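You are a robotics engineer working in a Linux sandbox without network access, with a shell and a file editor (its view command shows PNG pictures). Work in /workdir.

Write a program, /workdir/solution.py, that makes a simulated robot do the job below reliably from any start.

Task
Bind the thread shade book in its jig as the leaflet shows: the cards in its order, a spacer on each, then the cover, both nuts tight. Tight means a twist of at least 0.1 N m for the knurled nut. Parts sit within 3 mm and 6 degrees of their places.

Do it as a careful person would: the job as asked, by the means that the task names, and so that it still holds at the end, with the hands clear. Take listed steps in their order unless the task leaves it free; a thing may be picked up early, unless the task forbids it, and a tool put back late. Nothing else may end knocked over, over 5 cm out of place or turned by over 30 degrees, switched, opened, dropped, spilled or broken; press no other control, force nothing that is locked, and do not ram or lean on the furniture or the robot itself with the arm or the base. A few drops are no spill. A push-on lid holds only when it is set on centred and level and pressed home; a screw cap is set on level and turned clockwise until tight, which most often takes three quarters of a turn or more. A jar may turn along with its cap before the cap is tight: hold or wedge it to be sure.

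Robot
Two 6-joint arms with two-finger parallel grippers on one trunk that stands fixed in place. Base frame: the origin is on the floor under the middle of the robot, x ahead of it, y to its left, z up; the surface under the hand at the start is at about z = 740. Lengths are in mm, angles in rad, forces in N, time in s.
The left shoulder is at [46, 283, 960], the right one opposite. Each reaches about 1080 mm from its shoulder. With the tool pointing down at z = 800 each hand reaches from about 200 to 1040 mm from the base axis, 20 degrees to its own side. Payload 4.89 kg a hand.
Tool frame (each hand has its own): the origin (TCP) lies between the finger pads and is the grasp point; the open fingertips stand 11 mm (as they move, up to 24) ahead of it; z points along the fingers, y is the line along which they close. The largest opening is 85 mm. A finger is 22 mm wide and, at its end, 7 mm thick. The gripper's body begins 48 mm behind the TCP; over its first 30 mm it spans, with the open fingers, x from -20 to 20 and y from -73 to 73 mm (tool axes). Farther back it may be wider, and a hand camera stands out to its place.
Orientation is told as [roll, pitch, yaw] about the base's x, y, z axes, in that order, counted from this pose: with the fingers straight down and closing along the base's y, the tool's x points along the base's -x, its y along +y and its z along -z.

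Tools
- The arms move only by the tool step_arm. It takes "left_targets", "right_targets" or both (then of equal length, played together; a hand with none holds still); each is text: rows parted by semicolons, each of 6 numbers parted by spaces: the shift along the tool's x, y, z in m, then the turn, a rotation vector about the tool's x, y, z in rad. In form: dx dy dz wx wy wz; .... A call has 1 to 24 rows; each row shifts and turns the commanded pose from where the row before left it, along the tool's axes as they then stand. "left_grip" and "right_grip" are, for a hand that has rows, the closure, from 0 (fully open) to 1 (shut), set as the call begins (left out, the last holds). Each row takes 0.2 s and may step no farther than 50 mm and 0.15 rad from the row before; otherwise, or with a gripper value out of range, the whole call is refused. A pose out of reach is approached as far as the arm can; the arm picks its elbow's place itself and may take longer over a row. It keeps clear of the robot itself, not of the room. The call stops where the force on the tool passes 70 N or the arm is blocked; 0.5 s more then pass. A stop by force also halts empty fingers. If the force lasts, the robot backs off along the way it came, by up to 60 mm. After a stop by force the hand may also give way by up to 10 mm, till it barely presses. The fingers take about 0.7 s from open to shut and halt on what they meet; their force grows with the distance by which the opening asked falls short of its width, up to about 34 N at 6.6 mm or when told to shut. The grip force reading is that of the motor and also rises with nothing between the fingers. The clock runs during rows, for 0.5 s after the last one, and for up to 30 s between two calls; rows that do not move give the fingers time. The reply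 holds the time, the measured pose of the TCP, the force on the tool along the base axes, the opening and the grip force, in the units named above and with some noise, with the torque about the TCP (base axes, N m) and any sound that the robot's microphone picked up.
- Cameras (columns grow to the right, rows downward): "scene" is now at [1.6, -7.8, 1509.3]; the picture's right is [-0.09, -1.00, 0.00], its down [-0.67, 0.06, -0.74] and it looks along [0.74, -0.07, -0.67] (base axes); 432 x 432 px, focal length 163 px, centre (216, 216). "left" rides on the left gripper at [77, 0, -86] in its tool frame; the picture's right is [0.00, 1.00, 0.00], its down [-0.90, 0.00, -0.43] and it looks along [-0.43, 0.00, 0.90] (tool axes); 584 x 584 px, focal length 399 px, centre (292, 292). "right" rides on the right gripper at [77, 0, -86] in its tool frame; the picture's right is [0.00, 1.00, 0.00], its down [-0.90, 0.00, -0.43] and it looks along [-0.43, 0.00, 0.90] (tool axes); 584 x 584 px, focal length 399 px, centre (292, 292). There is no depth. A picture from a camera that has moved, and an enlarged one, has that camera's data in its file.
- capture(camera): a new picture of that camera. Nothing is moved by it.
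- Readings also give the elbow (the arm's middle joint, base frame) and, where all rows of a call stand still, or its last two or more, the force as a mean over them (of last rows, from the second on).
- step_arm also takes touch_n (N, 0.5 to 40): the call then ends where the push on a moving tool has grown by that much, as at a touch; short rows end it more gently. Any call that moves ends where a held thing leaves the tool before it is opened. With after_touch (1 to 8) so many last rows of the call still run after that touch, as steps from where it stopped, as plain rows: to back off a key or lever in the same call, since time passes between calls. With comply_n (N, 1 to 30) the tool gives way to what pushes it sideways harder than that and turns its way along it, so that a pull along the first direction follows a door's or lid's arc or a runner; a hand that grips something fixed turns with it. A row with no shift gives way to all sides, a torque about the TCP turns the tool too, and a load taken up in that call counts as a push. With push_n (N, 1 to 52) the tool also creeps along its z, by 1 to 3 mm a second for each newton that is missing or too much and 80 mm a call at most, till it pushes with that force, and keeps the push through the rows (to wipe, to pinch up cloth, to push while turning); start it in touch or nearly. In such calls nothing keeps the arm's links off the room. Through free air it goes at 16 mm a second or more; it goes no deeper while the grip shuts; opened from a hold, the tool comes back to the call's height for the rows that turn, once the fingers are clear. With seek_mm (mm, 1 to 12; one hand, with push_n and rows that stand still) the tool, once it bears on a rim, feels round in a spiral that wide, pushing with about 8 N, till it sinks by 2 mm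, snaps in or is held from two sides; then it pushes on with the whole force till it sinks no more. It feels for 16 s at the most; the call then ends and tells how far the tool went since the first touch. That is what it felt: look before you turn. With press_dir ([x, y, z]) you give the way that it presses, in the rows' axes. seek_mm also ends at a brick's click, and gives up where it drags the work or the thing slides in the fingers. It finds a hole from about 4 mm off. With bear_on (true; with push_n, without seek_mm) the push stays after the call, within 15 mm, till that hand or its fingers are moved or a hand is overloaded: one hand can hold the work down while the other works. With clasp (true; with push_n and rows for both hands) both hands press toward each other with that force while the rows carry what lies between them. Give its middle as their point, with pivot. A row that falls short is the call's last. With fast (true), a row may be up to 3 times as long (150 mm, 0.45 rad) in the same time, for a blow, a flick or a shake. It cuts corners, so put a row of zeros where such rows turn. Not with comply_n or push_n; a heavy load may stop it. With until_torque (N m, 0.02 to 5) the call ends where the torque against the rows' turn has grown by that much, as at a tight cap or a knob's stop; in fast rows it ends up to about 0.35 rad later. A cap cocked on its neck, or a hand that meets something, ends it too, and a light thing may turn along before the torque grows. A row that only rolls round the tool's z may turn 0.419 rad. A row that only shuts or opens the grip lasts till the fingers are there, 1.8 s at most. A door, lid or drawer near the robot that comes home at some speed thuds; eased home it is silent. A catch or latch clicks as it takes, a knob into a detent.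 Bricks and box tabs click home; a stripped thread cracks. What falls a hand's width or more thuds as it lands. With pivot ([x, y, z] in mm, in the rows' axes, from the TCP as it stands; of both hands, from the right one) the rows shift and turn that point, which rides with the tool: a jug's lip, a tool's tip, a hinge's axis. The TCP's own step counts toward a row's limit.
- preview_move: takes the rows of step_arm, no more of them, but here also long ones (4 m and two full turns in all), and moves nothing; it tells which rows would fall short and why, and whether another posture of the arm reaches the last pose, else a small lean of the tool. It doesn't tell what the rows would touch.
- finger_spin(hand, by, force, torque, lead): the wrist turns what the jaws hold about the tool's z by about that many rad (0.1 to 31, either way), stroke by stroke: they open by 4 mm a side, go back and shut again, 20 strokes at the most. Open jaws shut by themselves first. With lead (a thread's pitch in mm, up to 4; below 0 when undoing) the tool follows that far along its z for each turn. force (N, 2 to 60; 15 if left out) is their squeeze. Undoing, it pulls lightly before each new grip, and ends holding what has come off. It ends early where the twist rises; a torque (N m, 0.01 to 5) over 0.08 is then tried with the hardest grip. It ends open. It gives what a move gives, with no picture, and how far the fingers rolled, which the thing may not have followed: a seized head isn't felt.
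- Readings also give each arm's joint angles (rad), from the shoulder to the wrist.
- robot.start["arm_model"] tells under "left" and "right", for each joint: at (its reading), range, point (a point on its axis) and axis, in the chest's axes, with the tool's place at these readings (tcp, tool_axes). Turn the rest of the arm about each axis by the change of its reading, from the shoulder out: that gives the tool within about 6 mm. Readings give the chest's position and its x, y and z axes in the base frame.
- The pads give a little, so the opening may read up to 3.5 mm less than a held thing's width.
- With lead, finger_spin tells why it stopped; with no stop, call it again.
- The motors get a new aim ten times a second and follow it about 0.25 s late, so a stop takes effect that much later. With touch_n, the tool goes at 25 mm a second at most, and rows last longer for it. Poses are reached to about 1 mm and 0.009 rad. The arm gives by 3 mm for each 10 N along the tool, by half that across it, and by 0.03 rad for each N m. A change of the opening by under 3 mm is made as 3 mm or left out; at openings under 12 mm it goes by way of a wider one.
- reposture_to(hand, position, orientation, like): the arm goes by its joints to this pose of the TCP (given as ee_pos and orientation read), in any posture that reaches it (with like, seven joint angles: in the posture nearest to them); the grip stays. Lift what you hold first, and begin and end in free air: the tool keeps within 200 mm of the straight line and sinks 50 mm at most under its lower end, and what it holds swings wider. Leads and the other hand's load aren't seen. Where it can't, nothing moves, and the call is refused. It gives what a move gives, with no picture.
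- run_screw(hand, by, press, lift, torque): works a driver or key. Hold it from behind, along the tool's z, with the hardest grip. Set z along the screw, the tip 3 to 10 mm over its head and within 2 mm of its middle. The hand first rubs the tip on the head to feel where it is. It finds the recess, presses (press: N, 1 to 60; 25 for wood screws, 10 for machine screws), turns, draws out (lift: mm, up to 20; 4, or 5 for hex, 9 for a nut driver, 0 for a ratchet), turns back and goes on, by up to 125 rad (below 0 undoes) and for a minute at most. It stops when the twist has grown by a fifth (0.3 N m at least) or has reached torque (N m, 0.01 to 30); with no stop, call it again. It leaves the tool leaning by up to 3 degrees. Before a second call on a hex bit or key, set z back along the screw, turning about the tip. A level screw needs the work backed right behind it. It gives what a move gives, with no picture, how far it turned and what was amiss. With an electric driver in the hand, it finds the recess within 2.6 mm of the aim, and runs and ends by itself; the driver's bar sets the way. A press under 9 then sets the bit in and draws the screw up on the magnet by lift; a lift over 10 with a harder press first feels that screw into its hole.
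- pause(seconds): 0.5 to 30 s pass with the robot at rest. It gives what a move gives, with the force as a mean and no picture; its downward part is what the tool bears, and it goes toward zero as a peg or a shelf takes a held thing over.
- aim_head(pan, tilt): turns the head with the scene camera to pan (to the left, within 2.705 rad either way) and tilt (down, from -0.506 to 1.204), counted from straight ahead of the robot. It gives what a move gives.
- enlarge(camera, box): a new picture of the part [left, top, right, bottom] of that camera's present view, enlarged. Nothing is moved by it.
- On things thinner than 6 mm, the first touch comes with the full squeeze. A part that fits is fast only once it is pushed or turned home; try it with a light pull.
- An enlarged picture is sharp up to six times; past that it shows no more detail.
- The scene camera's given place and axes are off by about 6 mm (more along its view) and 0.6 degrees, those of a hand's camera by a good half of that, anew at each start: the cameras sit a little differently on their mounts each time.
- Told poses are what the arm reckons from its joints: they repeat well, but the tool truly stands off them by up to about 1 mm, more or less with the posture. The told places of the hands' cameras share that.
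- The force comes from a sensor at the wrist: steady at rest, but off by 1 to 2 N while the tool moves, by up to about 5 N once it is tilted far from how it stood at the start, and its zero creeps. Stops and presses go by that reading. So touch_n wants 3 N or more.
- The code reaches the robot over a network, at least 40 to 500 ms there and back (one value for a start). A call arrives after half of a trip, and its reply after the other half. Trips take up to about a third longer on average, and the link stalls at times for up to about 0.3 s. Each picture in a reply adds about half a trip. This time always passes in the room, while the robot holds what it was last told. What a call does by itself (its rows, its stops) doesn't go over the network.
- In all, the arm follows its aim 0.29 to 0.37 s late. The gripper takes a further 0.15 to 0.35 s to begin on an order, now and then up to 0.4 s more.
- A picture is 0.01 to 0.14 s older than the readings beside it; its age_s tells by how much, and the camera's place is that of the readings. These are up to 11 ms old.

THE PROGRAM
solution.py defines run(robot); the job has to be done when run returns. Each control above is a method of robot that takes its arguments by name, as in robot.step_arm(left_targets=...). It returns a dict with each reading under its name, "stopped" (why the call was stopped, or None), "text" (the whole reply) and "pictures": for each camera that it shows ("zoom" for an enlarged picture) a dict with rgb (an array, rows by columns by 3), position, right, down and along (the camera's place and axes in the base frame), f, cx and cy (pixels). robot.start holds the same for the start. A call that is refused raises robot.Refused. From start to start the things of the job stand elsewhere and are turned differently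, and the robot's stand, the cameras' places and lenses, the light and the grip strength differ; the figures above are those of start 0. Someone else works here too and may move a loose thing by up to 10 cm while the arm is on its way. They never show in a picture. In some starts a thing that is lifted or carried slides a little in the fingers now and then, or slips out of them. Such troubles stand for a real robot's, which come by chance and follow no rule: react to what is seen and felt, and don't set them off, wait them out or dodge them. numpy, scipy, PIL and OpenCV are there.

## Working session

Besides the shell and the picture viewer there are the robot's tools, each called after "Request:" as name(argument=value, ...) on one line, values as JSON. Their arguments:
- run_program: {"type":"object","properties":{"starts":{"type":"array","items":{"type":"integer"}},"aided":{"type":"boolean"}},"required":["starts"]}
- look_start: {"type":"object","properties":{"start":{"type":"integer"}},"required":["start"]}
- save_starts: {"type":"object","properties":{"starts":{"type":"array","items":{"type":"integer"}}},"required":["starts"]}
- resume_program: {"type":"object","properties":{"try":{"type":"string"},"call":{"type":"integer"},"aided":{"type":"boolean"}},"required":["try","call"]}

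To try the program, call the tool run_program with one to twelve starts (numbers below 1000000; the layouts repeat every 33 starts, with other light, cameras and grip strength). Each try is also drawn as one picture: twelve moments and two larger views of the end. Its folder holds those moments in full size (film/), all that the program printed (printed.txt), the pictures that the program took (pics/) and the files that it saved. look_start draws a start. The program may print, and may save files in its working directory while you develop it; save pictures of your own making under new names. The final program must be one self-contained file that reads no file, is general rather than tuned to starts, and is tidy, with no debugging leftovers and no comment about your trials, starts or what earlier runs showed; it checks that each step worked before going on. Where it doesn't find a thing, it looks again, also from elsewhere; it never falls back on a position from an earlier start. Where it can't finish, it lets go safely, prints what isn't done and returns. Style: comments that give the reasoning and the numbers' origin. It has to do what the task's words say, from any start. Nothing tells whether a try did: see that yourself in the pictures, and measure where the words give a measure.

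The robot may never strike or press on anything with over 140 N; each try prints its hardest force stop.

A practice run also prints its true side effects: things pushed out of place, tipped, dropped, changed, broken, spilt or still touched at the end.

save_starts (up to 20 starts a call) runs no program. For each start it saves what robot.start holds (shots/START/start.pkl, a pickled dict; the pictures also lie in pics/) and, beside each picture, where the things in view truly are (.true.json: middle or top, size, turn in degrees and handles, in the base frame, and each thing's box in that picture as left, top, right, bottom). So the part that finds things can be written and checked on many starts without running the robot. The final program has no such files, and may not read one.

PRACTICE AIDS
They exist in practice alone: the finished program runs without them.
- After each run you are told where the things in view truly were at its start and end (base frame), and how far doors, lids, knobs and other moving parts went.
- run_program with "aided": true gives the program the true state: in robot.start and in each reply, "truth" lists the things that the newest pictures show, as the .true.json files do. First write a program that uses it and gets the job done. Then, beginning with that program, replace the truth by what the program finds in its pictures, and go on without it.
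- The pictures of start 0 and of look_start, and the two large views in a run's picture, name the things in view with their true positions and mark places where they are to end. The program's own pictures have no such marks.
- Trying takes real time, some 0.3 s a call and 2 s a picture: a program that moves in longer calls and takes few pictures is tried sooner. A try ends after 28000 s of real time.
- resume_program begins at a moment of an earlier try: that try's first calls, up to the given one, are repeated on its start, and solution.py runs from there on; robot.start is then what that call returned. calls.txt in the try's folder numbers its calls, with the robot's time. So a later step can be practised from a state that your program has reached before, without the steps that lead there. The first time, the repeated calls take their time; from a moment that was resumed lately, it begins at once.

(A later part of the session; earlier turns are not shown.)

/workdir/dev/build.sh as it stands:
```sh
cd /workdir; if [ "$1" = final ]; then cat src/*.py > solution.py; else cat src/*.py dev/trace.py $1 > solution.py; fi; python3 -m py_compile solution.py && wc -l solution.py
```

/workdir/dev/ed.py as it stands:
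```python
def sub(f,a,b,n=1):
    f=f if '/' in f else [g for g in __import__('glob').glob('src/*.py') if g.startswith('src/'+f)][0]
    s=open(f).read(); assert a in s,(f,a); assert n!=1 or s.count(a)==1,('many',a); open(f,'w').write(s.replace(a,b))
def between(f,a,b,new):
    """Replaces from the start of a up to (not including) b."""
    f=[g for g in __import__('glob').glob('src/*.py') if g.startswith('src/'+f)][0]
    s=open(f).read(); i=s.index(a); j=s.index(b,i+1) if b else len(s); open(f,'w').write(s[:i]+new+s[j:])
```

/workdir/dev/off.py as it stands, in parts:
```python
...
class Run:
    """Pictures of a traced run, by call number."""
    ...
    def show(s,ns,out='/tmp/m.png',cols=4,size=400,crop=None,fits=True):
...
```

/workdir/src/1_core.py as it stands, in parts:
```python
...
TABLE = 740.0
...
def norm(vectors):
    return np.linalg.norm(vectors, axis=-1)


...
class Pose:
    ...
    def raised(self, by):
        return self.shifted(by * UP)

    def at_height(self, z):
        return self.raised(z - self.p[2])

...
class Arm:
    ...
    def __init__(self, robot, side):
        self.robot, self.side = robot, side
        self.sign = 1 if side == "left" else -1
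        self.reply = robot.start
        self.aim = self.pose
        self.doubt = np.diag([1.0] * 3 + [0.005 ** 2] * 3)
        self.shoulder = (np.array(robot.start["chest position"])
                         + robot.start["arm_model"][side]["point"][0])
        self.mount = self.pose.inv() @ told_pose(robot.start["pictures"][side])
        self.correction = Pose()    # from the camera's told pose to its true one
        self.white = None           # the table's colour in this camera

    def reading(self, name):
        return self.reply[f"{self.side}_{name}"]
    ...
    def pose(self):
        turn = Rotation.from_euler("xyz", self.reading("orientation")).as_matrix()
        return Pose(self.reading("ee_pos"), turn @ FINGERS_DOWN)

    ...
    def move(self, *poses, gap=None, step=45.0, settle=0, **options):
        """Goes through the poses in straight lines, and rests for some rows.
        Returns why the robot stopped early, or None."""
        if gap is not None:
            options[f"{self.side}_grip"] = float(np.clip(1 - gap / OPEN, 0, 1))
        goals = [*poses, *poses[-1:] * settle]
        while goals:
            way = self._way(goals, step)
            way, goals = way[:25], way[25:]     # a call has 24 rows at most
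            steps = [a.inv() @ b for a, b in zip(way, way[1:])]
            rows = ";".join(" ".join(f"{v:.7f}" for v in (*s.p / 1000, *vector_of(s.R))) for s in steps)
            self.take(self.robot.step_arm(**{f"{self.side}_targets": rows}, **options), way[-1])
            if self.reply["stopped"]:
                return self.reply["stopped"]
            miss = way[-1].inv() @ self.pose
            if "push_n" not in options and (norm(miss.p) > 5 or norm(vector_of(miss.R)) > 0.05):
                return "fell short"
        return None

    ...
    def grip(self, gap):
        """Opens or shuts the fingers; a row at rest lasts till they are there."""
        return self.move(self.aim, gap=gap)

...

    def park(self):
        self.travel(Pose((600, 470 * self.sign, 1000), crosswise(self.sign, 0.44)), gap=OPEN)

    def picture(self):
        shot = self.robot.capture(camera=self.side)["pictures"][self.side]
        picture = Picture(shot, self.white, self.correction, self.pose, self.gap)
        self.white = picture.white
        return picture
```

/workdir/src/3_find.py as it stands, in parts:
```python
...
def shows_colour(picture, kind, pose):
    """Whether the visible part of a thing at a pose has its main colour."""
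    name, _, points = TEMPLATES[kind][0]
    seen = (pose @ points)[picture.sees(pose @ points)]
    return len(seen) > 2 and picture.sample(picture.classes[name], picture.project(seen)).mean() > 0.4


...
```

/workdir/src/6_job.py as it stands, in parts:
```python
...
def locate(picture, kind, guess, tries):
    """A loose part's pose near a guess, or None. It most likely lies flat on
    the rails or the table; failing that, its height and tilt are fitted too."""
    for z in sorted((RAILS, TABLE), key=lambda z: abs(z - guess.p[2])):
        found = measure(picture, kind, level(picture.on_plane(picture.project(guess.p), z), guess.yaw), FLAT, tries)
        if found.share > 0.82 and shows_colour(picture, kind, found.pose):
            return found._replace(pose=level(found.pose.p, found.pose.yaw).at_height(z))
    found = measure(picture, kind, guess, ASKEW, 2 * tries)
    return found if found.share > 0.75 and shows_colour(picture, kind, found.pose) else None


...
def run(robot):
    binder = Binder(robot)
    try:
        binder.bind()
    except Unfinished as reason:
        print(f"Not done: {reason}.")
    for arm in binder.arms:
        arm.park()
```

```bash
cd /workdir && cat dev/t_loc.py; cat dev/off.py | head -60; ls runs* -d 2>/dev/null | tail -3; ls
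```

```text
exec(open('dev/off.py').read())
import re
Ls=pickle.load(open('dev/layouts.pkl','rb'))
for name in sys.argv[1:]:
    R=Run(name); s=int(R.dir.split('start')[-1]); T=open(R.dir+'/trace.txt').read(); t=time.time()
    a=int(re.search(r'\[(\d+) \d+\] > survey',T).group(1)); b=int(re.search(r'\[(\d+) \d+\] < survey',T).group(1))
    P=[R.pic(n) for n in R.by if a<n<=b]; out=[]
    for kind in [*SHAPES,'nut']:
        f=sorted([x for p in P for x in sightings(p,kind)],key=lambda x:-x[0]); pl=[]
        for m,q in f:
            if all(norm((q.p-o.p)[:2])>12 for _,o in pl): pl.append((m,q))
        tr=np.array([i['centre'] for i in Ls.get(s%33,[]) if i['name']==NAME[kind]] or [[0,0,0]])
        out.append(kind[:3]+' '+' '.join(f"{m:.1f}/{norm(tr[:,:2]-q.p[:2]).min():.0f}"+('' if q.p[2] in(RAILS,) or kind=='nut' else f'z{q.p[2]:.0f}') for m,q in pl))
    bad=[]
    for m in re.finditer(r'> confirm . (\w+) .*\n(?:.*\n)?.*?measure pic(\d+)',T):
        p=R.pic(int(m[2])); g=Pose(*p.fits[0][1]); r=locate(p,m[1],level(g.p,g.yaw),5)
        if not r or r.pose.p[2]!=RAILS or r.share<.86: bad.append((int(m[2]),m[1],r and (round(r.share,2),r.pose.p[2].round())))
    print(s,' | '.join(out),bad,round(time.time()-t))
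import pickle,sys,glob,time
sys.path.insert(0,'dev'); from mont import mont
exec(''.join(open(f).read() for f in sorted(glob.glob('src/*.py'))))
np.set_printoptions(precision=2,suppress=True,linewidth=200)
def load8(s):
    log,T,st=pickle.load(open(f'runs/008_start{s}/log.pkl','rb'))
    class R: start=st
    A={h:Arm(R,h) for h in('left','right')}
    def pic(i):
        tag,h,shot,rd,tr,_=log[i]; a=A[h]
        p=Picture(shot,a.white,a.correction,told_pose(shot)@a.mount.inv(),rd[h+'_finger_gap']); a.white=p.white
        return p
    pic(0);pic(2)
    return log,T,A,pic
NAME={**{c:c+' shade card' for c in COLOURS},'cover':'stitched cover','spacer':'spine spacer','nut':'knurled nut','jig':'back board'}
def calib(log,A,pic,h,J):
    idx=[i for i,l in enumerate(log) if l[0]=='jig' and l[1]==h]
    A[h].correction=Pose(); P=[pic(i) for i in idx]
    return P,idx
def draw(p,kind,pose,k=1.5,corr=Pose()):
    im=cv2.resize(p.rgb[:,:,::-1].astype(np.uint8),None,fx=k,fy=k,interpolation=cv2.INTER_CUBIC)
    cam=p.camera@corr
    pts,_,_=outline(kind,pose.inv()@cam.p)
    for u in p.project(pose@pts,cam): cv2.circle(im,tuple(np.int32(np.clip((u+.5)*k,-99,9999))),1,(0,255,0) if kind!='green' else (0,0,255),-1)
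    return im
def calib_all(s):
    log,T,A,pic=load8(s); J=level([*T['back board'][0]['centre'][:2],PLATE]); out={}
    for h in A:
        P,idx=calib(log,A,pic,h,J)
        seen=[climb(p,'jig',J,(8,8,5,0,0,.03)) for p in P]
        corners=dots((-29,29),(-75,75),3)
        d=np.r_[10,10,.3,.002,.002,.05,4,4,6,.01,.01,.01]
        def res(x):
            x=x*d
            return np.r_[np.concatenate([(p.project(J.nudged(x[:6])@corners,p.camera.nudged(x[6:]))-p.project(q@corners)).ravel()/2 for p,(q,_) in zip(P,seen)]),x/d]
        x=least_squares(res,np.zeros(12)).x*d
        A[h].correction=c0=Pose().nudged(x[6:]); P=[pic(i) for i in idx]
        f=fit(P,'jig',J.nudged(x[:6]).at_height(PLATE),np.r_[3,3,.3,.002,.002,.03,4,4,4,.01,.01,.01])
        A[h].correction=c0@f.correction
        out[h]=(f.pose,[pic(i) for i in idx])
    return log,T,A,pic,out
class Run:
    """Pictures of a traced run, by call number."""
    def __init__(s,name):
        s.dir=sorted(glob.glob(f'runs/{name}*'))[-1] if not name.startswith('runs') else name
        s.info=pickle.load(open(s.dir+'/pics.pkl','rb'))
        files=[f for f in sorted(glob.glob(s.dir+'/pics/*.png'),key=lambda f:int(f.split('/')[-1].split('_')[0])) if not f.split('/')[-1].startswith('000') and f.endswith(('left.png','right.png'))]
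        s.files={d['n']:f for d,f in zip(s.info,files[-len(s.info):])}; s.by={d['n']:d for d in s.info}
    def pic(s,n):
        d=s.by[n]; p=Picture.__new__(Picture); p.rgb=cv2.imread(s.files[n])[:,:,::-1].astype(np.float32); p.f=d['f']; p.centre=d['c']; p.camera=Pose(*d['cam']); p.tool=Pose(*d['tool']); p.gap=d['gap']; p.white=d['white']; p.fits=d['fits']; p.n=n; return p
    def show(s,ns,out='/tmp/m.png',cols=4,size=400,crop=None,fits=True):
        ims=[]
        for n in ns:
            p=s.pic(n); im=cv2.resize(p.rgb[:,:,::-1].astype(np.uint8),None,fx=2,fy=2,interpolation=cv2.INTER_CUBIC)
            for kind,g,D,r,sh in (p.fits if fits else []):
                r=Pose(*r)
                for u in p.project(r@outline(kind,r.inv()@p.camera.p)[0]): cv2.circle(im,tuple(np.int32(np.clip((u+.5)*2,-99,9999))),2,(255,0,255),-1)
            if crop: im=im[crop[1]*2:crop[3]*2,crop[0]*2:crop[2]*2].copy()
            cv2.putText(im,str(n),(8,40),0,1.4,(0,0,255),2); ims.append(im)
        mont(ims,out,cols,size)
runs
__pycache__
dev
pics
runs
shots
solution.py
src
start0
tab.py
```

```bash
cd /workdir && cat > /tmp/e.py <<'EOF'
exec(open('dev/ed.py').read())
sub('6','''        if found.share > 0.82 and shows_colour(picture, kind, found.pose):
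            return found''','''        # The outline's size tells the height to about a fiftieth of the distance.
        flat = abs(found.pose.p[2] - z) < 0.02 * norm(found.pose.p - picture.camera.p)
        if flat and found.share > 0.82 and shows_colour(picture, kind, found.pose):
            return found''')
EOF
python3 /tmp/e.py; ls runs | grep 018; python3 dev/t_loc.py 018_start56 018_start61 018_start34 2>&1 | cut -c1-400
```

```text
018_start34
018_start36
018_start40
018_start41
018_start48
018_start54
018_start56
018_start61
56 spa 2.0/1 2.0/2 2.0/1 2.0/2 2.0/2 | cov 2.0/1 | red 2.0/1 | yel 2.0/2 | gre 2.0/1 | blu 2.0/1 | pur 2.0/2 | nut 1.0/1 1.0/322 [] 26
61 spa 2.0/2 2.0/2 2.0/1 2.0/2 2.0/2 | cov 2.0/0 1.3/238z740 | red 2.0/1 | yel 2.0/0 | gre 1.8/1 | blu 2.0/2 | pur 2.0/1 | nut 1.0/3 1.0/2 [(127, 'spacer', (np.float64(0.82), np.float64(760.0))), (132, 'spacer', (np.float64(0.83), np.float64(759.0))), (137, 'spacer', None), (193, 'green', (np.float64(0.91), np.float64(765.0))), (208, 'green', (np.float64(0.94), np.float64(765.0))), (223, 'green', 
34 spa 2.0/4 2.0/4 2.0/3 2.0/4 2.0/3 | cov 2.0/2 | red 2.0/3 | yel 2.0/3 | gre 2.0/3 | blu 2.0/1 | pur 2.0/5 | nut 1.0/1 1.0/3 [] 21
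```

```bash
cd /workdir && cat > /tmp/e.py <<'EOF'
exec(open('dev/ed.py').read())
sub('1','''        self.white = None           # the table's colour in this camera
''','''        self.white = None           # the table's colour in this camera
        self.shut = False           # whether the fingers were last told to shut
''')
sub('1','''        if gap is not None:
            options[''','''        if gap is not None:
            self.shut = gap == 0
            options[''')
sub('1','''    def park(self):
''','''    def let_go(self):
        """Sets down what the fingers hold, if anything, straight below."""
        if self.shut and self.gap > 5:
            self.move(self.aim.at_height(TABLE + 20), step=5, touch_n=4)
            self.grip(self.gap + 8)
            self.move(self.aim.raised(20))

    def park(self):
''')
sub('6','''    except Unfinished as reason:
        print(f"Not done: {reason}.")
    for arm in binder.arms:
        arm.park()''','''    except (Unfinished, robot.Refused) as reason:
        print(f"Not done: {reason}.")
    for arm in binder.arms:
        arm.let_go()
        arm.park()''')
EOF
python3 /tmp/e.py; sh dev/build.sh
```

```text
1417 solution.py
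```

Request:
run_program(starts=[67,81,87,94,37,42,45,47])

```text
start 67: the program ran to its end; ended at 1037 s after 548 calls; force stops 0; side effects: none; picture: runs/019_start67/film.png
truly, at the start (base frame, mm): red shade card middle [946.0, -183.0, 761.0], turned -84.0 degrees; spine spacer middle [726.0, -429.0, 760.0], turned -79.0 degrees; yellow shade card middle [938.0, 318.0, 761.0], turned -74.0 degrees; spine spacer middle [775.0, -420.0, 760.0], turned -79.0 degrees; green shade card middle [852.0, -194.0, 761.0], turned -84.0 degrees; spine spacer middle [824.0, -411.0, 760.0], turned -79.0 degrees; blue shade card middle [755.0, 266.0, 761.0], turned -74.0 degrees; spine spacer middle [874.0, -402.0, 760.0], turned -79.0 degrees; purple shade card middle [1041.0, -173.0, 761.0], turned -84.0 degrees; spine spacer middle [923.0, -392.0, 760.0], turned -79.0 degrees; stitched cover middle [847.0, 292.0, 761.0], turned -74.0 degrees; knurled nut middle [664.0, 288.0, 746.0], turned 26.0 degrees; knurled nut middle [771.0, 11.0, 746.0], turned -40.0 degrees; spacer rest middle [824.0, -411.0, 749.0], turned -79.0 degrees; left card rest middle [847.0, 292.0, 749.0], turned -74.0 degrees; back board middle [861.0, 30.0, 770.0], turned -90.0 degrees
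truly, at the end (base frame, mm): red shade card middle [861.0, 29.0, 755.0], turned -90.0 degrees; yellow shade card middle [860.0, 30.0, 760.0], turned -90.0 degrees; spine spacer middle [880.0, 30.0, 761.0], turned -90.0 degrees; green shade card middle [860.0, 29.0, 765.0], turned -90.0 degrees; blue shade card middle [860.0, 31.0, 770.0], turned -90.0 degrees; spine spacer middle [880.0, 29.0, 771.0], turned -90.0 degrees; purple shade card middle [1041.0, -173.0, 761.0], turned -84.0 degrees; spine spacer middle [882.0, 30.0, 774.0], turned -90.0 degrees; stitched cover middle [847.0, 292.0, 761.0], turned -74.0 degrees; knurled nut middle [664.0, 288.0, 746.0], turned 26.0 degrees; spacer rest middle [824.0, -411.0, 749.0], turned -79.0 degrees; left card rest middle [847.0, 292.0, 749.0], turned -74.0 degrees
Not done: no spacer was found.

start 81: the program ran to its end; ended at 594 s after 311 calls; force stops 0; side effects: none; picture: runs/019_start81/film.png
truly, at the start (base frame, mm): red shade card middle [777.0, -217.0, 761.0], turned -86.0 degrees; spine spacer middle [662.0, -479.0, 760.0], turned -66.0 degrees; yellow shade card middle [900.0, 155.0, 761.0], turned -89.0 degrees; spine spacer middle [708.0, -459.0, 760.0], turned -66.0 degrees; green shade card middle [682.0, -223.0, 761.0], turned -86.0 degrees; spine spacer middle [754.0, -439.0, 760.0], turned -66.0 degrees; blue shade card middle [710.0, 152.0, 761.0], turned -89.0 degrees; spine spacer middle [800.0, -419.0, 760.0], turned -66.0 degrees; purple shade card middle [871.0, -211.0, 761.0], turned -86.0 degrees; spine spacer middle [845.0, -399.0, 760.0], turned -66.0 degrees; stitched cover middle [805.0, 154.0, 761.0], turned -89.0 degrees; knurled nut middle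 [1032.0, 156.0, 746.0], turned 60.0 degrees; knurled nut middle [706.0, 333.0, 746.0], turned 68.0 degrees; spacer rest middle [754.0, -439.0, 749.0], turned -66.0 degrees; left card rest middle [805.0, 154.0, 749.0], turned -89.0 degrees; back board middle [811.0, -20.0, 770.0], turned -90.0 degrees
truly, at the end (base frame, mm): yellow shade card middle [797.0, -19.0, 763.0], turned -90.0 degrees; green shade card middle [798.0, -20.0, 767.0], turned -89.0 degrees; blue shade card middle [797.0, -20.0, 772.0], turned -90.0 degrees; purple shade card middle [871.0, -211.0, 761.0], turned -86.0 degrees; spine spacer middle [818.0, -19.0, 775.0], turned -90.0 degrees; stitched cover middle [805.0, 154.0, 761.0], turned -89.0 degrees; knurled nut middle [1032.0, 156.0, 746.0], turned 60.0 degrees; knurled nut middle [706.0, 333.0, 746.0], turned 68.0 degrees; spacer rest middle [754.0, -439.0, 749.0], turned -66.0 degrees; right card rest middle [777.0, -217.0, 749.0], turned -86.0 degrees
Not done: no spacer was found.

start 87: the program ran to its end; ended at 1264 s after 561 calls; force stops 0; side effects: none; picture: runs/019_start87/film.png
truly, at the start (base frame, mm): red shade card middle [836.0, -86.0, 761.0], turned -93.0 degrees; spine spacer middle [728.0, -371.0, 760.0], turned -79.0 degrees; yellow shade card middle [944.0, 288.0, 761.0], turned -85.0 degrees; spine spacer middle [777.0, -361.0, 760.0], turned -79.0 degrees; green shade card middle [741.0, -82.0, 761.0], turned -93.0 degrees; spine spacer middle [826.0, -351.0, 760.0], turned -79.0 degrees; blue shade card middle [755.0, 270.0, 761.0], turned -85.0 degrees; spine spacer middle [875.0, -341.0, 760.0], turned -79.0 degrees; purple shade card middle [931.0, -91.0, 761.0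], turned -93.0 degrees; spine spacer middle [924.0, -331.0, 760.0], turned -79.0 degrees; stitched cover middle [850.0, 279.0, 761.0], turned -85.0 degrees; knurled nut middle [1088.0, 296.0, 746.0], turned 52.0 degrees; spacer rest middle [826.0, -351.0, 749.0], turned -79.0 degrees
truly, at the end (base frame, mm): red shade card middle [861.0, 79.0, 755.0], turned -91.0 degrees; yellow shade card middle [861.0, 80.0, 760.0], turned -90.0 degrees; green shade card middle [862.0, 80.0, 765.0], turned -91.0 degrees; spine spacer middle [881.0, 80.0, 766.0], turned -90.0 degrees; blue shade card middle [755.0, 270.0, 761.0], turned -85.0 degrees; spine spacer middle [881.0, 80.0, 769.0], turned -90.0 degrees; purple shade card middle [931.0, -91.0, 761.0], turned -93.0 degrees; spine spacer middle [924.0, -331.0, 760.0], turned -79.0 degrees; stitched cover middle [850.0, 279.0, 761.0], turned -85.0 degrees; spacer rest middle [826.0, -351.0, 749.0], turned -79.0 degrees; left card rest middle [850.0, 279.0, 749.0], turned -85.0 degrees
Not done: the spacer could not be put on the posts.

start 94: the program ran to its end; ended at 753 s after 396 calls; force stops 0; side effects: none; picture: runs/019_start94/film.png
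truly, at the start (base frame, mm): red shade card middle [828.0, -79.0, 761.0], turned -98.0 degrees; spine spacer middle [825.0, -295.0, 760.0], turned -79.0 degrees; yellow shade card middle [981.0, 381.0, 761.0], turned -76.0 degrees; spine spacer middle [874.0, -286.0, 760.0], turned -79.0 degrees; green shade card middle [734.0, -66.0, 761.0], turned -98.0 degrees; spine spacer middle [923.0, -276.0, 760.0], turned -79.0 degrees; blue shade card middle [797.0, 334.0, 761.0], turned -76.0 degrees; spine spacer middle [972.0, -266.0, 760.0], turned -79.0 degrees; purple shade card middle [922.0, -92.0, 761.0], turned -98.0 degrees; spine spacer middle [1021.0, -256.0, 760.0], turned -79.0 degrees; stitched cover middle [889.0, 358.0, 761.0], turned -76.0 degrees; knurled nut middle [692.0, 435.0, 746.0], turned 66.0 degrees; knurled nut middle [828.0, 548.0, 746.0], turned -89.0 degrees; back board middle [811.0, 130.0, 770.0], turned -90.0 degrees; left card rest middle [889.0, 358.0, 749.0], turned -76.0 degrees
truly, at the end (base frame, mm): red shade card middle [811.0, 129.0, 755.0], turned -90.0 degrees; yellow shade card middle [810.0, 130.0, 760.0], turned -90.0 degrees; green shade card middle [811.0, 130.0, 765.0], turned -90.0 degrees; blue shade card middle [811.0, 130.0, 770.0], turned -90.0 degrees; spine spacer middle [830.0, 129.0, 771.0], turned -90.0 degrees; purple shade card middle [922.0, -92.0, 761.0], turned -98.0 degrees; spine spacer middle [830.0, 130.0, 774.0], turned -90.0 degrees; stitched cover middle [889.0, 358.0, 761.0], turned -76.0 degrees; knurled nut middle [692.0, 435.0, 746.0], turned 66.0 degrees; knurled nut middle [828.0, 548.0, 746.0], turned -89.0 degrees; left card rest middle [889.0, 358.0, 749.0], turned -76.0 degrees
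Not done: no spacer was found.

start 37: the program ran to its end; ended at 576 s after 330 calls; force stops 0; side effects: none; picture: runs/019_start37/film.png
truly, at the start (base frame, mm): red shade card middle [809.0, -18.0, 761.0], turned -92.0 degrees; spine spacer middle [662.0, -252.0, 760.0], turned -78.0 degrees; yellow shade card middle [948.0, 378.0, 761.0], turned -85.0 degrees; spine spacer middle [711.0, -241.0, 760.0], turned -78.0 degrees; green shade card middle [715.0, -14.0, 761.0], turned -92.0 degrees; spine spacer middle [760.0, -230.0, 760.0], turned -78.0 degrees; blue shade card middle [759.0, 361.0, 761.0], turned -85.0 degrees; spine spacer middle [809.0, -220.0, 760.0], turned -78.0 degrees; purple shade card middle [904.0, -22.0, 761.0], turned -92.0 degrees; spine spacer middle [857.0, -209.0, 760.0], turned -78.0 degrees; stitched cover middle [853.0, 370.0, 761.0], turned -85.0 degrees; knurled nut middle [781.0, 503.0, 746.0], turned -166.0 degrees; knurled nut middle [674.0, 549.0, 746.0], turned 12.0 degrees; spacer rest middle [760.0, -230.0, 749.0], turned -78.0 degrees; left card rest middle [853.0, 370.0, 749.0], turned -85.0 degrees; right card rest middle [809.0, -18.0, 749.0], turned -92.0 degrees
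truly, at the end (base frame, mm): red shade card middle [811.0, 179.0, 755.0], turned -90.0 degrees; yellow shade card middle [811.0, 180.0, 760.0], turned -90.0 degrees; green shade card middle [811.0, 179.0, 765.0], turned -90.0 degrees; blue shade card middle [811.0, 180.0, 770.0], turned -90.0 degrees; purple shade card middle [810.0, 179.0, 774.0], turned -91.0 degrees; spine spacer middle [831.0, 180.0, 776.0], turned -90.0 degrees; stitched cover middle [853.0, 370.0, 761.0], turned -85.0 degrees; knurled nut middle [781.0, 503.0, 746.0], turned -166.0 degrees; knurled nut middle [674.0, 549.0, 746.0], turned 12.0 degrees; left card rest middle [853.0, 370.0, 749.0], turned -85.0 degrees; spacer rest middle [760.0, -230.0, 749.0], turned -78.0 degrees; back board middle [810.0, 180.0, 770.0], turned -90.0 degrees
Not done: no spacer was found.

start 42: the program ran to its end; ended at 494 s after 280 calls; force stops 0; side effects: none; picture: runs/019_start42/film.png
truly, at the start (base frame, mm): red shade card middle [866.0, -94.0, 761.0], turned -83.0 degrees; spine spacer middle [704.0, -415.0, 760.0], turned -60.0 degrees; yellow shade card middle [864.0, 316.0, 761.0], turned -91.0 degrees; spine spacer middle [748.0, -390.0, 760.0], turned -60.0 degrees; green shade card middle [772.0, -105.0, 761.0], turned -83.0 degrees; spine spacer middle [791.0, -364.0, 760.0], turned -60.0 degrees; blue shade card middle [674.0, 320.0, 761.0], turned -91.0 degrees; spine spacer middle [834.0, -339.0, 760.0], turned -60.0 degrees; purple shade card middle [960.0, -83.0, 761.0], turned -83.0 degrees; spine spacer middle [877.0, -314.0, 760.0], turned -60.0 degrees; stitched cover middle [769.0, 318.0, 761.0], turned -91.0 degrees; knurled nut middle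 [676.0, 168.0, 746.0], turned -72.0 degrees; left card rest middle [769.0, 318.0, 749.0], turned -91.0 degrees; spacer rest middle [791.0, -364.0, 749.0], turned -60.0 degrees; back board middle [811.0, 80.0, 770.0], turned -90.0 degrees; right card rest middle [866.0, -94.0, 749.0], turned -83.0 degrees
truly, at the end (base frame, mm): red shade card middle [811.0, 79.0, 755.0], turned -91.0 degrees; yellow shade card middle [811.0, 80.0, 760.0], turned -91.0 degrees; green shade card middle [811.0, 80.0, 765.0], turned -90.0 degrees; blue shade card middle [811.0, 80.0, 770.0], turned -90.0 degrees; spine spacer middle [832.0, 79.0, 771.0], turned -91.0 degrees; purple shade card middle [811.0, 80.0, 775.0], turned -91.0 degrees; spine spacer middle [877.0, -314.0, 760.0], turned -60.0 degrees; stitched cover middle [769.0, 318.0, 761.0], turned -91.0 degrees; knurled nut middle [676.0, 168.0, 746.0], turned -72.0 degrees; knurled nut middle [819.0, 429.0, 746.0], turned -26.0 degrees; spacer rest middle [791.0, -364.0, 749.0], turned -60.0 degrees; left card rest middle [769.0, 318.0, 749.0], turned -91.0 degrees
Not done: no purple was found.

start 45: the program ran to its end; ended at 1018 s after 597 calls; force stops 0; side effects: none; picture: runs/019_start45/film.png
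truly, at the start (base frame, mm): red shade card middle [771.0, -93.0, 761.0], turned -94.0 degrees; spine spacer middle [647.0, -366.0, 760.0], turned -84.0 degrees; yellow shade card middle [949.0, 332.0, 761.0], turned -91.0 degrees; spine spacer middle [697.0, -361.0, 760.0], turned -84.0 degrees; green shade card middle [676.0, -86.0, 761.0], turned -94.0 degrees; spine spacer middle [747.0, -356.0, 760.0], turned -84.0 degrees; blue shade card middle [759.0, 336.0, 761.0], turned -91.0 degrees; spine spacer middle [796.0, -351.0, 760.0], turned -84.0 degrees; purple shade card middle [865.0, -99.0, 761.0], turned -94.0 degrees; spine spacer middle [846.0, -346.0, 760.0], turned -84.0 degrees; stitched cover middle [854.0, 334.0, 761.0], turned -91.0 degrees; knurled nut middle [778.0, 474.0, 746.0], turned 92.0 degrees; knurled nut middle [686.0, 173.0, 746.0], turned 155.0 degrees; spacer rest middle [747.0, -356.0, 749.0], turned -84.0 degrees; right card rest middle [771.0, -93.0, 749.0], turned -94.0 degrees; back board middle [811.0, 80.0, 770.0], turned -90.0 degrees
truly, at the end (base frame, mm): blue shade card middle [811.0, 80.0, 770.0], turned -91.0 degrees; spine spacer middle [831.0, 79.0, 771.0], turned -90.0 degrees; purple shade card middle [865.0, -99.0, 761.0], turned -94.0 degrees; spine spacer middle [831.0, 81.0, 774.0], turned -91.0 degrees; stitched cover middle [854.0, 334.0, 761.0], turned -91.0 degrees; knurled nut middle [686.0, 173.0, 746.0], turned 155.0 degrees; spacer rest middle [747.0, -356.0, 749.0], turned -84.0 degrees; left card rest middle [854.0, 334.0, 749.0], turned -91.0 degrees
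Not done: the spacer could not be put on the posts.

start 47: the program ran to its end; ended at 790 s after 407 calls; force stops 0; side effects: none; picture: runs/019_start47/film.png
truly, at the start (base frame, mm): red shade card middle [909.0, -184.0, 761.0], turned -86.0 degrees; spine spacer middle [692.0, -387.0, 760.0], turned -90.0 degrees; yellow shade card middle [998.0, 258.0, 761.0], turned -96.0 degrees; spine spacer middle [742.0, -387.0, 760.0], turned -90.0 degrees; green shade card middle [814.0, -190.0, 761.0], turned -86.0 degrees; spine spacer middle [792.0, -387.0, 760.0], turned -90.0 degrees; blue shade card middle [809.0, 279.0, 761.0], turned -96.0 degrees; spine spacer middle [842.0, -387.0, 760.0], turned -90.0 degrees; purple shade card middle [1004.0, -178.0, 761.0], turned -86.0 degrees; spine spacer middle [892.0, -387.0, 760.0], turned -90.0 degrees; stitched cover middle [903.0, 269.0, 761.0], turned -96.0 degrees; knurled nut middle [940.0, 150.0, 746.0], turned -153.0 degrees; spacer rest middle [792.0, -387.0, 749.0], turned -90.0 degrees; right card rest middle [909.0, -184.0, 749.0], turned -86.0 degrees
truly, at the end (base frame, mm): red shade card middle [861.0, 30.0, 755.0], turned -91.0 degrees; yellow shade card middle [861.0, 30.0, 760.0], turned -90.0 degrees; blue shade card middle [862.0, 29.0, 770.0], turned -90.0 degrees; purple shade card middle [1004.0, -178.0, 761.0], turned -86.0 degrees; spine spacer middle [882.0, 30.0, 774.0], turned -90.0 degrees; stitched cover middle [879.0, 271.0, 761.0], turned -96.0 degrees; knurled nut middle [940.0, 150.0, 746.0], turned -153.0 degrees; knurled nut middle [892.0, 407.0, 746.0], turned 111.0 degrees; spacer rest middle [792.0, -387.0, 749.0], turned -90.0 degrees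; left card rest middle [903.0, 269.0, 749.0], turned -96.0 degrees
Not done: no spacer was found.
```

```bash
cd /workdir && for s in 67 81 37 42; do echo == $s; grep -E '> add|feel_top|< seated' runs/019_start$s/trace.txt | grep -v '> feel_top . *$' | cut -c1-80 | awk '{printf "%s | ", $0} /< seated/{print ""}' | sed 's/\[[0-9]* [0-9]*\] //g' | cut -c1-170; done
```

```text
== 67
< feel_top 751.98 | < feel_top 752.30 | > add red | > feel_top R 754.30 | < feel_top 754.11 | < seated True | 
> add spacer | > feel_top R 757.30 | < feel_top 757.00 | < seated True | 
> add yellow | > feel_top L 758.98 | < feel_top 758.58 | < seated True | 
> add spacer | > feel_top R 762.30 | < feel_top 761.70 | < seated True | 
> add green | > feel_top R 764.30 | < feel_top 763.80 | < seated True | 
> add spacer | > feel_top R 767.30 | < feel_top 766.60 | < seated True | 
> add blue | > feel_top L 768.98 | < feel_top 768.05 | < seated True | 
> add spacer | > feel_top R 772.30 | < feel_top 771.11 | < seated False | 
> feel_top R 772.30 | < feel_top 774.00 | < seated False | 
> feel_top L 771.98 | < feel_top 773.63 | < seated False | 
> feel_top L 771.98 | < feel_top 773.58 | < seated False | 
> feel_top L 771.98 | < feel_top 773.78 | < seated False | 
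> feel_top L 771.98 | < feel_top 773.78 | < seated False | 
> feel_top L 771.98 | < feel_top 773.68 | < seated False | 
== 81
< feel_top 751.25 | < feel_top 751.84 | > add red | > feel_top R 753.84 | < feel_top 753.83 | < seated True | 
> add spacer | > feel_top R 756.84 | < feel_top 756.58 | < seated True | 
> add yellow | > feel_top L 758.25 | < feel_top 757.78 | < seated True | 
> add spacer | > feel_top R 761.84 | < feel_top 761.35 | < seated True | 
> add green | > feel_top R 763.84 | < feel_top 763.12 | < seated True | 
> add spacer | > feel_top R 766.84 | < feel_top 766.05 | < seated True | 
> add blue | > feel_top L 768.25 | < feel_top 767.45 | < seated True | 
> add spacer | > feel_top R 771.84 | < feel_top 770.66 | < seated False | 
> feel_top R 771.84 | < feel_top 773.78 | < seated False | 
== 37
< feel_top 751.55 | < feel_top 752.50 | > add red | > feel_top R 754.50 | < feel_top 754.21 | < seated True | 
> add spacer | > feel_top R 757.50 | < feel_top 757.10 | < seated True | 
> add yellow | > feel_top L 758.55 | < feel_top 758.08 | < seated True | 
> add spacer | > feel_top R 762.50 | < feel_top 761.60 | < seated True | 
> add green | > feel_top R 764.50 | < feel_top 761.71 | < seated False | 
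> feel_top R 764.50 | < feel_top 763.91 | < seated True | 
> add spacer | > feel_top R 767.50 | < feel_top 766.51 | < seated True | 
> add blue | > feel_top L 768.55 | < feel_top 767.73 | < seated True | 
> add spacer | > feel_top R 772.50 | < feel_top 771.61 | < seated True | 
> add purple | > feel_top R 774.50 | < feel_top 773.52 | < seated True | 
> add spacer | > feel_top R 777.50 | < feel_top 776.10 | < seated False | 
== 42
< feel_top 751.75 | < feel_top 751.74 | > add red | > feel_top R 753.74 | < feel_top 753.74 | < seated True | 
> add spacer | > feel_top R 756.74 | < feel_top 756.55 | < seated True | 
> add yellow | > feel_top L 758.75 | < feel_top 758.15 | < seated True | 
> add spacer | > feel_top R 761.74 | < feel_top 761.12 | < seated True | 
> add green | > feel_top R 763.74 | < feel_top 763.04 | < seated True | 
> add spacer | > feel_top R 766.74 | < feel_top 766.03 | < seated True | 
> add blue | > feel_top L 768.75 | < feel_top 768.04 | < seated True | 
> add spacer | > feel_top R 771.74 | < feel_top 770.93 | < seated True | 
> add purple | > feel_top R 773.74 | < feel_top 772.63 | < seated False | 
```

```bash
cd /workdir && awk '/> add green/{f=1} f' runs/019_start37/trace.txt | head -60 | cut -c1-190
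```

```text
[153 277] > add green
[153 277] > pick green
[153 277] > confirm R green <714.4,-12.9,759.0 y-0.058 t0.000> <713.5,-29.7,837.5 y-1.629 t2.793> 66.00
[155 280]   measure pic155 green <714.1,-14.1,760.0 y-0.058 t0.004> sh 0.98 d [-0.2 -1.2  1. ] [-1. -4.  1.]
[155 280] < confirm <714.1,-14.1,759.0 y-0.058 t0.000>
[157 282]    step_arm r (712.80,-30.70,777.60) F (-0.90,-1.20,0.20) gap 66.30 
[158 284]    step_arm r (712.80,-30.80,777.80) F (-1.10,-1.50,0.20) gap 58.10 
[158 284] < pick (R,<9.3,0.0,23.4 y-1.570 t2.793>,<714.1,-14.1,759.0 y-0.058 t0.000>)
[158 284] > thread R green <9.3,0.0,23.4 y-1.570 t2.793>
[159 286]    step_arm r (740.80,24.20,822.70) F (-1.00,-1.60,0.20) gap 4.00 STOP stopped in row 5 (right hand): the held thing left the tool; the commanded 
[159 286] < thread False
[161 289] > seated R green <810.2,163.2,840.0 y-1.584 t2.793>
[161 289] > feel_top R 764.50
[162 291]    step_arm r (829.90,178.10,820.90) F (-0.90,-0.90,-0.30) gap 0.00 
[163 292]    step_arm r (831.10,177.90,799.10) F (-1.20,-0.90,-0.20) gap 0.00 
[164 295]    step_arm r (831.50,177.90,788.90) F (-0.60,-2.00,1.30) gap 0.00 STOP stopped in row 8 (right hand): the force on the tool changed by as much as 
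[166 297] < feel_top 761.71
[168 298]   sight R pic168 <810.0,179.4,750.4 y-0.015 t0.000> 
[168 298] < seated False
[168 298] > pick green
[168 298] > survey (green)
[170 301]   measure pic170 green <712.7,-11.4,751.3 y-0.059 t0.036> sh 0.86 d [ 3.9 -2.9 11.3] [ 35.  10. -16.]
[170 301]   measure pic170 green <715.6,-13.9,759.7 y-0.048 t0.009> sh 0.97 d [ 0.1 -0.4  0.7] [ 4. -8. -5.]
[179 322]   measure pic179 green <714.5,-13.9,758.2 y-0.036 t0.007> sh 1.00 d [-1.4 -0.1 -0.8] [ 0. -7. -8.]
[184 332] < survey None {spacer:(<755.9,-229.7,759.0 y0.199 t0.000>,<808.4,-219.3,759.0 y0.201 t0.000>,<854.7,-209.7,759.0 y0.201 t0.000>) cover:(<852.1,370.5,759.0 y0.086 t0.000>) red:() ye
[184 332] > confirm R green <715.6,-13.9,759.0 y-0.048 t0.000> <714.8,-30.7,837.5 y-1.619 t2.793> 66.00
[188 343]   measure pic188 green <715.6,-15.4,760.0 y-0.050 t0.005> sh 0.98 d [ 0.1 -1.4  1. ] [-2. -4. -2.]
[188 343] < confirm <715.6,-15.4,759.0 y-0.050 t0.000>
[190 346]    step_arm r (714.60,-32.80,777.60) F (-1.70,-1.30,0.70) gap 66.30 
[191 348]    step_arm r (714.60,-32.80,777.80) F (-1.50,-1.40,0.60) gap 58.10 
[191 348] < pick (R,<10.0,0.0,23.6 y-1.570 t2.795>,<715.6,-15.4,759.0 y-0.050 t0.000>)
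[191 348] > thread R green <10.0,0.0,23.6 y-1.570 t2.795>
[193 350]   measure pic193 green <809.8,180.3,805.9 y-0.023 t0.005> sh 0.90 d [-0.2  0.8  0.7] [-5. -3. -3.]
[198 357]    step_arm r (810.30,161.00,788.10) F (-1.80,-0.80,0.50) gap 58.10 
[199 357]   measure pic199 green <810.3,179.3,770.2 y-0.016 t0.006> sh 0.80 d [-0.  -0.1  0. ] [3. 1. 1.]
[199 357] < thread True
[201 361] > seated R green <809.7,161.9,840.0 y-1.586 t2.795>
[201 361] > feel_top R 764.50
[202 363]    step_arm r (830.30,177.10,821.40) F (-1.40,-1.10,-0.10) gap 0.00 
[203 365]    step_arm r (830.40,177.50,799.10) F (-1.20,-1.40,-0.20) gap 0.00 
[204 367]    step_arm r (830.40,177.40,791.00) F (-2.40,-1.60,1.50) gap 0.00 STOP stopped in row 7 (right hand): the force on the tool changed by as much as 
[206 369] < feel_top 763.91
[208 370]   sight R pic208 <810.1,179.6,750.2 y-0.014 t0.000> 
[208 370]   measure pic208 green <810.1,179.0,764.0 y-0.022 t0.002> sh 0.91 d [ 0.1 -0.6 -0.2] [ 1. -1. -8.]
[208 370] < seated True
[208 370] < add None
[208 370] > add spacer
[208 370] > pick spacer
[208 370] > confirm R spacer <755.9,-229.7,759.0 y0.199 t0.000> <760.2,-251.0,842.2 y-1.372 t2.653> 25.00
[210 374]   measure pic210 spacer <759.0,-230.3,760.4 y0.200 t0.009> sh 0.93 d [ 2.9 -1.1  1.4] [-9.  1.  0.]
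[210 374] < confirm <759.0,-230.3,759.0 y0.200 t0.000>
[212 376]    step_arm r (763.10,-251.60,782.50) F (-1.40,-1.30,0.40) gap 25.70 
[213 378]    step_arm r (763.20,-251.60,782.50) F (-1.10,-1.60,0.30) gap 16.80 
[213 378] < pick (R,<8.1,0.0,31.0 y-1.570 t2.650>,<759.0,-230.3,759.0 y0.200 t0.000>)
[213 378] > thread R spacer <8.1,0.0,31.0 y-1.570 t2.650>
[215 382]   measure pic215 spacer <829.9,179.5,804.4 y-0.029 t0.057> sh 0.97 d [-0.4  0.3 -0.3] [-52.   3. -14.]
[220 388]    step_arm r (831.30,156.00,795.10) F (-1.20,-1.50,0.50) gap 16.80 
[221 388]   measure pic221 spacer <830.7,179.1,772.3 y-0.012 t0.010> sh 0.87 d [ 0.  -0.1 -0.1] [5. 5. 2.]
[221 388] < thread True
[223 393] > seated R spacer <830.3,157.5,840.0 y-1.585 t2.650>
```

```bash
cd /workdir && awk '/feel_top 770.66/{f=1} f' runs/019_start81/trace.txt | grep -v 'measure.*sh 0.[0-6]' | head -70 | cut -c1-170
```

```text
[231 409] < feel_top 770.66
[233 410]   sight R pic233 <810.2,-19.9,749.5 y0.003 t0.000> 
[233 410] < seated False
[233 410] > pick spacer
[233 410] > survey (spacer)
[235 413]   measure pic235 spacer <767.2,-1.5,739.2 y-0.005 t0.004> sh 0.70 d [-0.1 -0.8 -0.8] [ 3. -2. -7.]
[235 413]   measure pic235 spacer <774.1,-1.0,741.7 y-0.026 t0.207> sh 0.74 d [  2.6   5.6 -18.8] [  98. -183.  -37.]
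[237 421]   measure pic237 spacer <845.0,-400.1,759.1 y0.415 t0.002> sh 1.00 d [-0.6 -0.   0.1] [-1.  1. -2.]
[240 431]   measure pic240 spacer <844.3,-397.3,757.8 y0.415 t0.007> sh 1.00 d [-1.  -0.1 -1.2] [ 7.  1. -5.]
[240 431]   measure pic240 spacer <766.0,-70.2,739.7 y0.018 t0.001> sh 0.78 d [ 0.2  4.8 -0.3] [-1. -0.  1.]
[240 431]   measure pic240 spacer <853.7,-77.6,758.7 y0.007 t0.005> sh 0.71 d [ 1.2 -1.8 -0.3] [ -5.  -0. -17.]
[244 445]   measure pic244 spacer <766.1,31.7,739.6 y-0.023 t0.001> sh 0.74 d [ 0.7  0.4 -0.4] [-1.  0.  2.]
[244 445]   measure pic244 spacer <764.6,29.6,735.5 y-0.002 t0.253> sh 0.71 d [ -2.   -5.  -10.5] [-68. 244.  15.]
[249 458] < survey None {spacer:(<845.0,-400.1,759.0 y0.415 t0.000>) cover:(<803.6,156.4,759.0 y-0.000 t0.000>) red:() yellow:() green:() blue:() purple:(<871.1,-211.8,75
[249 458] > confirm R spacer <845.0,-400.1,759.0 y0.415 t0.000> <849.0,-409.3,839.9 y-1.156 t3.142> 25.00
[253 469]   measure pic253 spacer <844.8,-398.8,758.7 y0.415 t0.002> sh 0.97 d [ 0.4  1.4 -0.3] [-2.  0.  0.]
[253 469] < confirm <844.8,-398.8,759.0 y0.415 t0.000>
[255 472]    step_arm r (848.20,-408.40,779.20) F (-0.60,-0.30,0.80) gap 24.30 
[256 473]    step_arm r (848.20,-408.40,779.30) F (-0.70,-0.10,0.50) gap 16.70 
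[256 473] < pick (R,<10.2,0.0,20.3 y-1.570 t3.139>,<844.8,-398.8,759.0 y0.415 t0.000>)
[256 473] > thread R spacer <10.2,0.0,20.3 y-1.570 t3.139>
[258 477]   measure pic258 spacer <831.0,-19.3,804.2 y0.002 t0.010> sh 0.91 d [-0.4  0.4 -0.1] [ -6. -12.   3.]
[263 484]    step_arm r (831.30,-30.00,798.40) F (-1.40,-0.50,0.60) gap 16.70 
[264 484]   measure pic264 spacer <831.0,-18.9,777.5 y0.003 t0.018> sh 0.89 d [ 0.4  0.3 -0.5] [-1. 18.  1.]
[264 484] < thread True
[266 487] > seated R spacer <830.7,-30.1,840.0 y-1.566 t3.139>
[266 487] > feel_top R 771.84
[267 489]    step_arm r (830.80,-20.10,818.50) F (0.20,-0.30,1.10) gap 0.00 
[268 490]    step_arm r (830.70,-20.10,803.30) F (-0.80,-0.70,0.50) gap 0.00 
[269 492]    step_arm r (830.80,-19.80,798.50) F (-0.80,-0.40,1.30) gap 0.00 STOP stopped in row 5 (right hand): the force on the tool changed by as much as 
[271 497]    step_arm r (830.60,-19.50,798.20) F (-1.00,-1.40,7.20) gap 0.00 
[272 499]    step_arm r (830.60,-19.50,798.50) F (-0.70,-0.50,2.50) gap 0.00 STOP stopped in row 3 (right hand): the force on the tool changed by as much as 
[274 504]    step_arm r (831.10,-20.60,798.20) F (0.30,-2.60,6.30) gap 0.00 
[275 505]    step_arm r (831.10,-20.60,798.50) F (-0.80,-0.60,1.90) gap 0.00 STOP stopped in row 3 (right hand): the force on the tool changed by as much as 
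[277 510]    step_arm r (830.90,-20.80,798.30) F (0.10,-2.50,6.10) gap 0.00 
[278 512]    step_arm r (830.90,-20.40,798.50) F (-1.10,-0.20,1.60) gap 0.00 STOP stopped in row 3 (right hand): the force on the tool changed by as much as 
[280 514] < feel_top 773.78
[282 516]   sight R pic282 <810.8,-19.8,749.5 y-0.003 t0.000> 
[282 516]   measure pic282 spacer <831.1,-19.1,772.1 y-0.002 t0.018> sh 0.90 d [-0.1  0.8 -0.3] [-14.  12.   1.]
[282 516] < seated False
[282 516] > pick spacer
[282 516] > confirm L spacer <831.1,-19.1,772.1 y-0.002 t0.018> <831.4,-8.8,852.9 y1.568 t3.123> 25.00
[285 525]   measure pic285 spacer <830.8,-18.3,773.8 y-0.022 t0.074> sh 0.88 d [-0.3  0.8  1.7] [ -3. -83. -20.]
[285 525] < confirm <830.8,-18.3,773.8 y-0.022 t0.074>
[287 530]    step_arm l (830.40,-8.40,795.90) F (-1.80,0.30,3.90) gap 24.70 
[288 532]    step_arm l (830.70,-8.30,798.30) F (-1.60,0.90,10.30) gap 0.00 
[290 535]   SHORT L <830.9,-8.4,858.9 y1.551 t3.067> <829.5,-8.2,854.1 y1.553 t3.067> 766.01 clock: 535.2 left_ee_pos: [829.5, -8.2, 854.1] left_orientation: [-0.073, 0.0
[290 535] < pick None
[290 535] > pick spacer
[290 535] > confirm L spacer <830.8,-18.3,773.8 y-0.022 t0.074> <829.6,-7.9,854.5 y1.550 t3.068> 25.00
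[292 536] < confirm None
[292 536] < pick None
[292 536] > pick spacer
[292 536] > survey (spacer)
[308 583] < survey None {spacer:() cover:(<803.6,156.4,759.0 y-0.000 t0.000>) red:() yellow:() green:() blue:() purple:(<871.1,-211.8,759.0 y0.065 t0.000>) nut:(<1031.5,1
[311 594] end
```

```bash
cd /workdir && grep -nE '^ *(28[6-9]|29[0-3])\b' runs/019_start81/calls.txt | cut -c1-260; python3 - <<'EOF'
exec(open('dev/off.py').read())
R=Run('019_start81'); R.show([282,285,292,294],cols=2,size=500,fits=False)
EOF
```

```text
286:286 529.0 s step_arm
287:287 530.3 s step_arm
288:288 531.9 s step_arm
289:289 533.9 s step_arm
290:290 535.2 s step_arm
291:291 536.4 s step_arm
292:292 536.6 s capture
293:293 541.6 s step_arm
```

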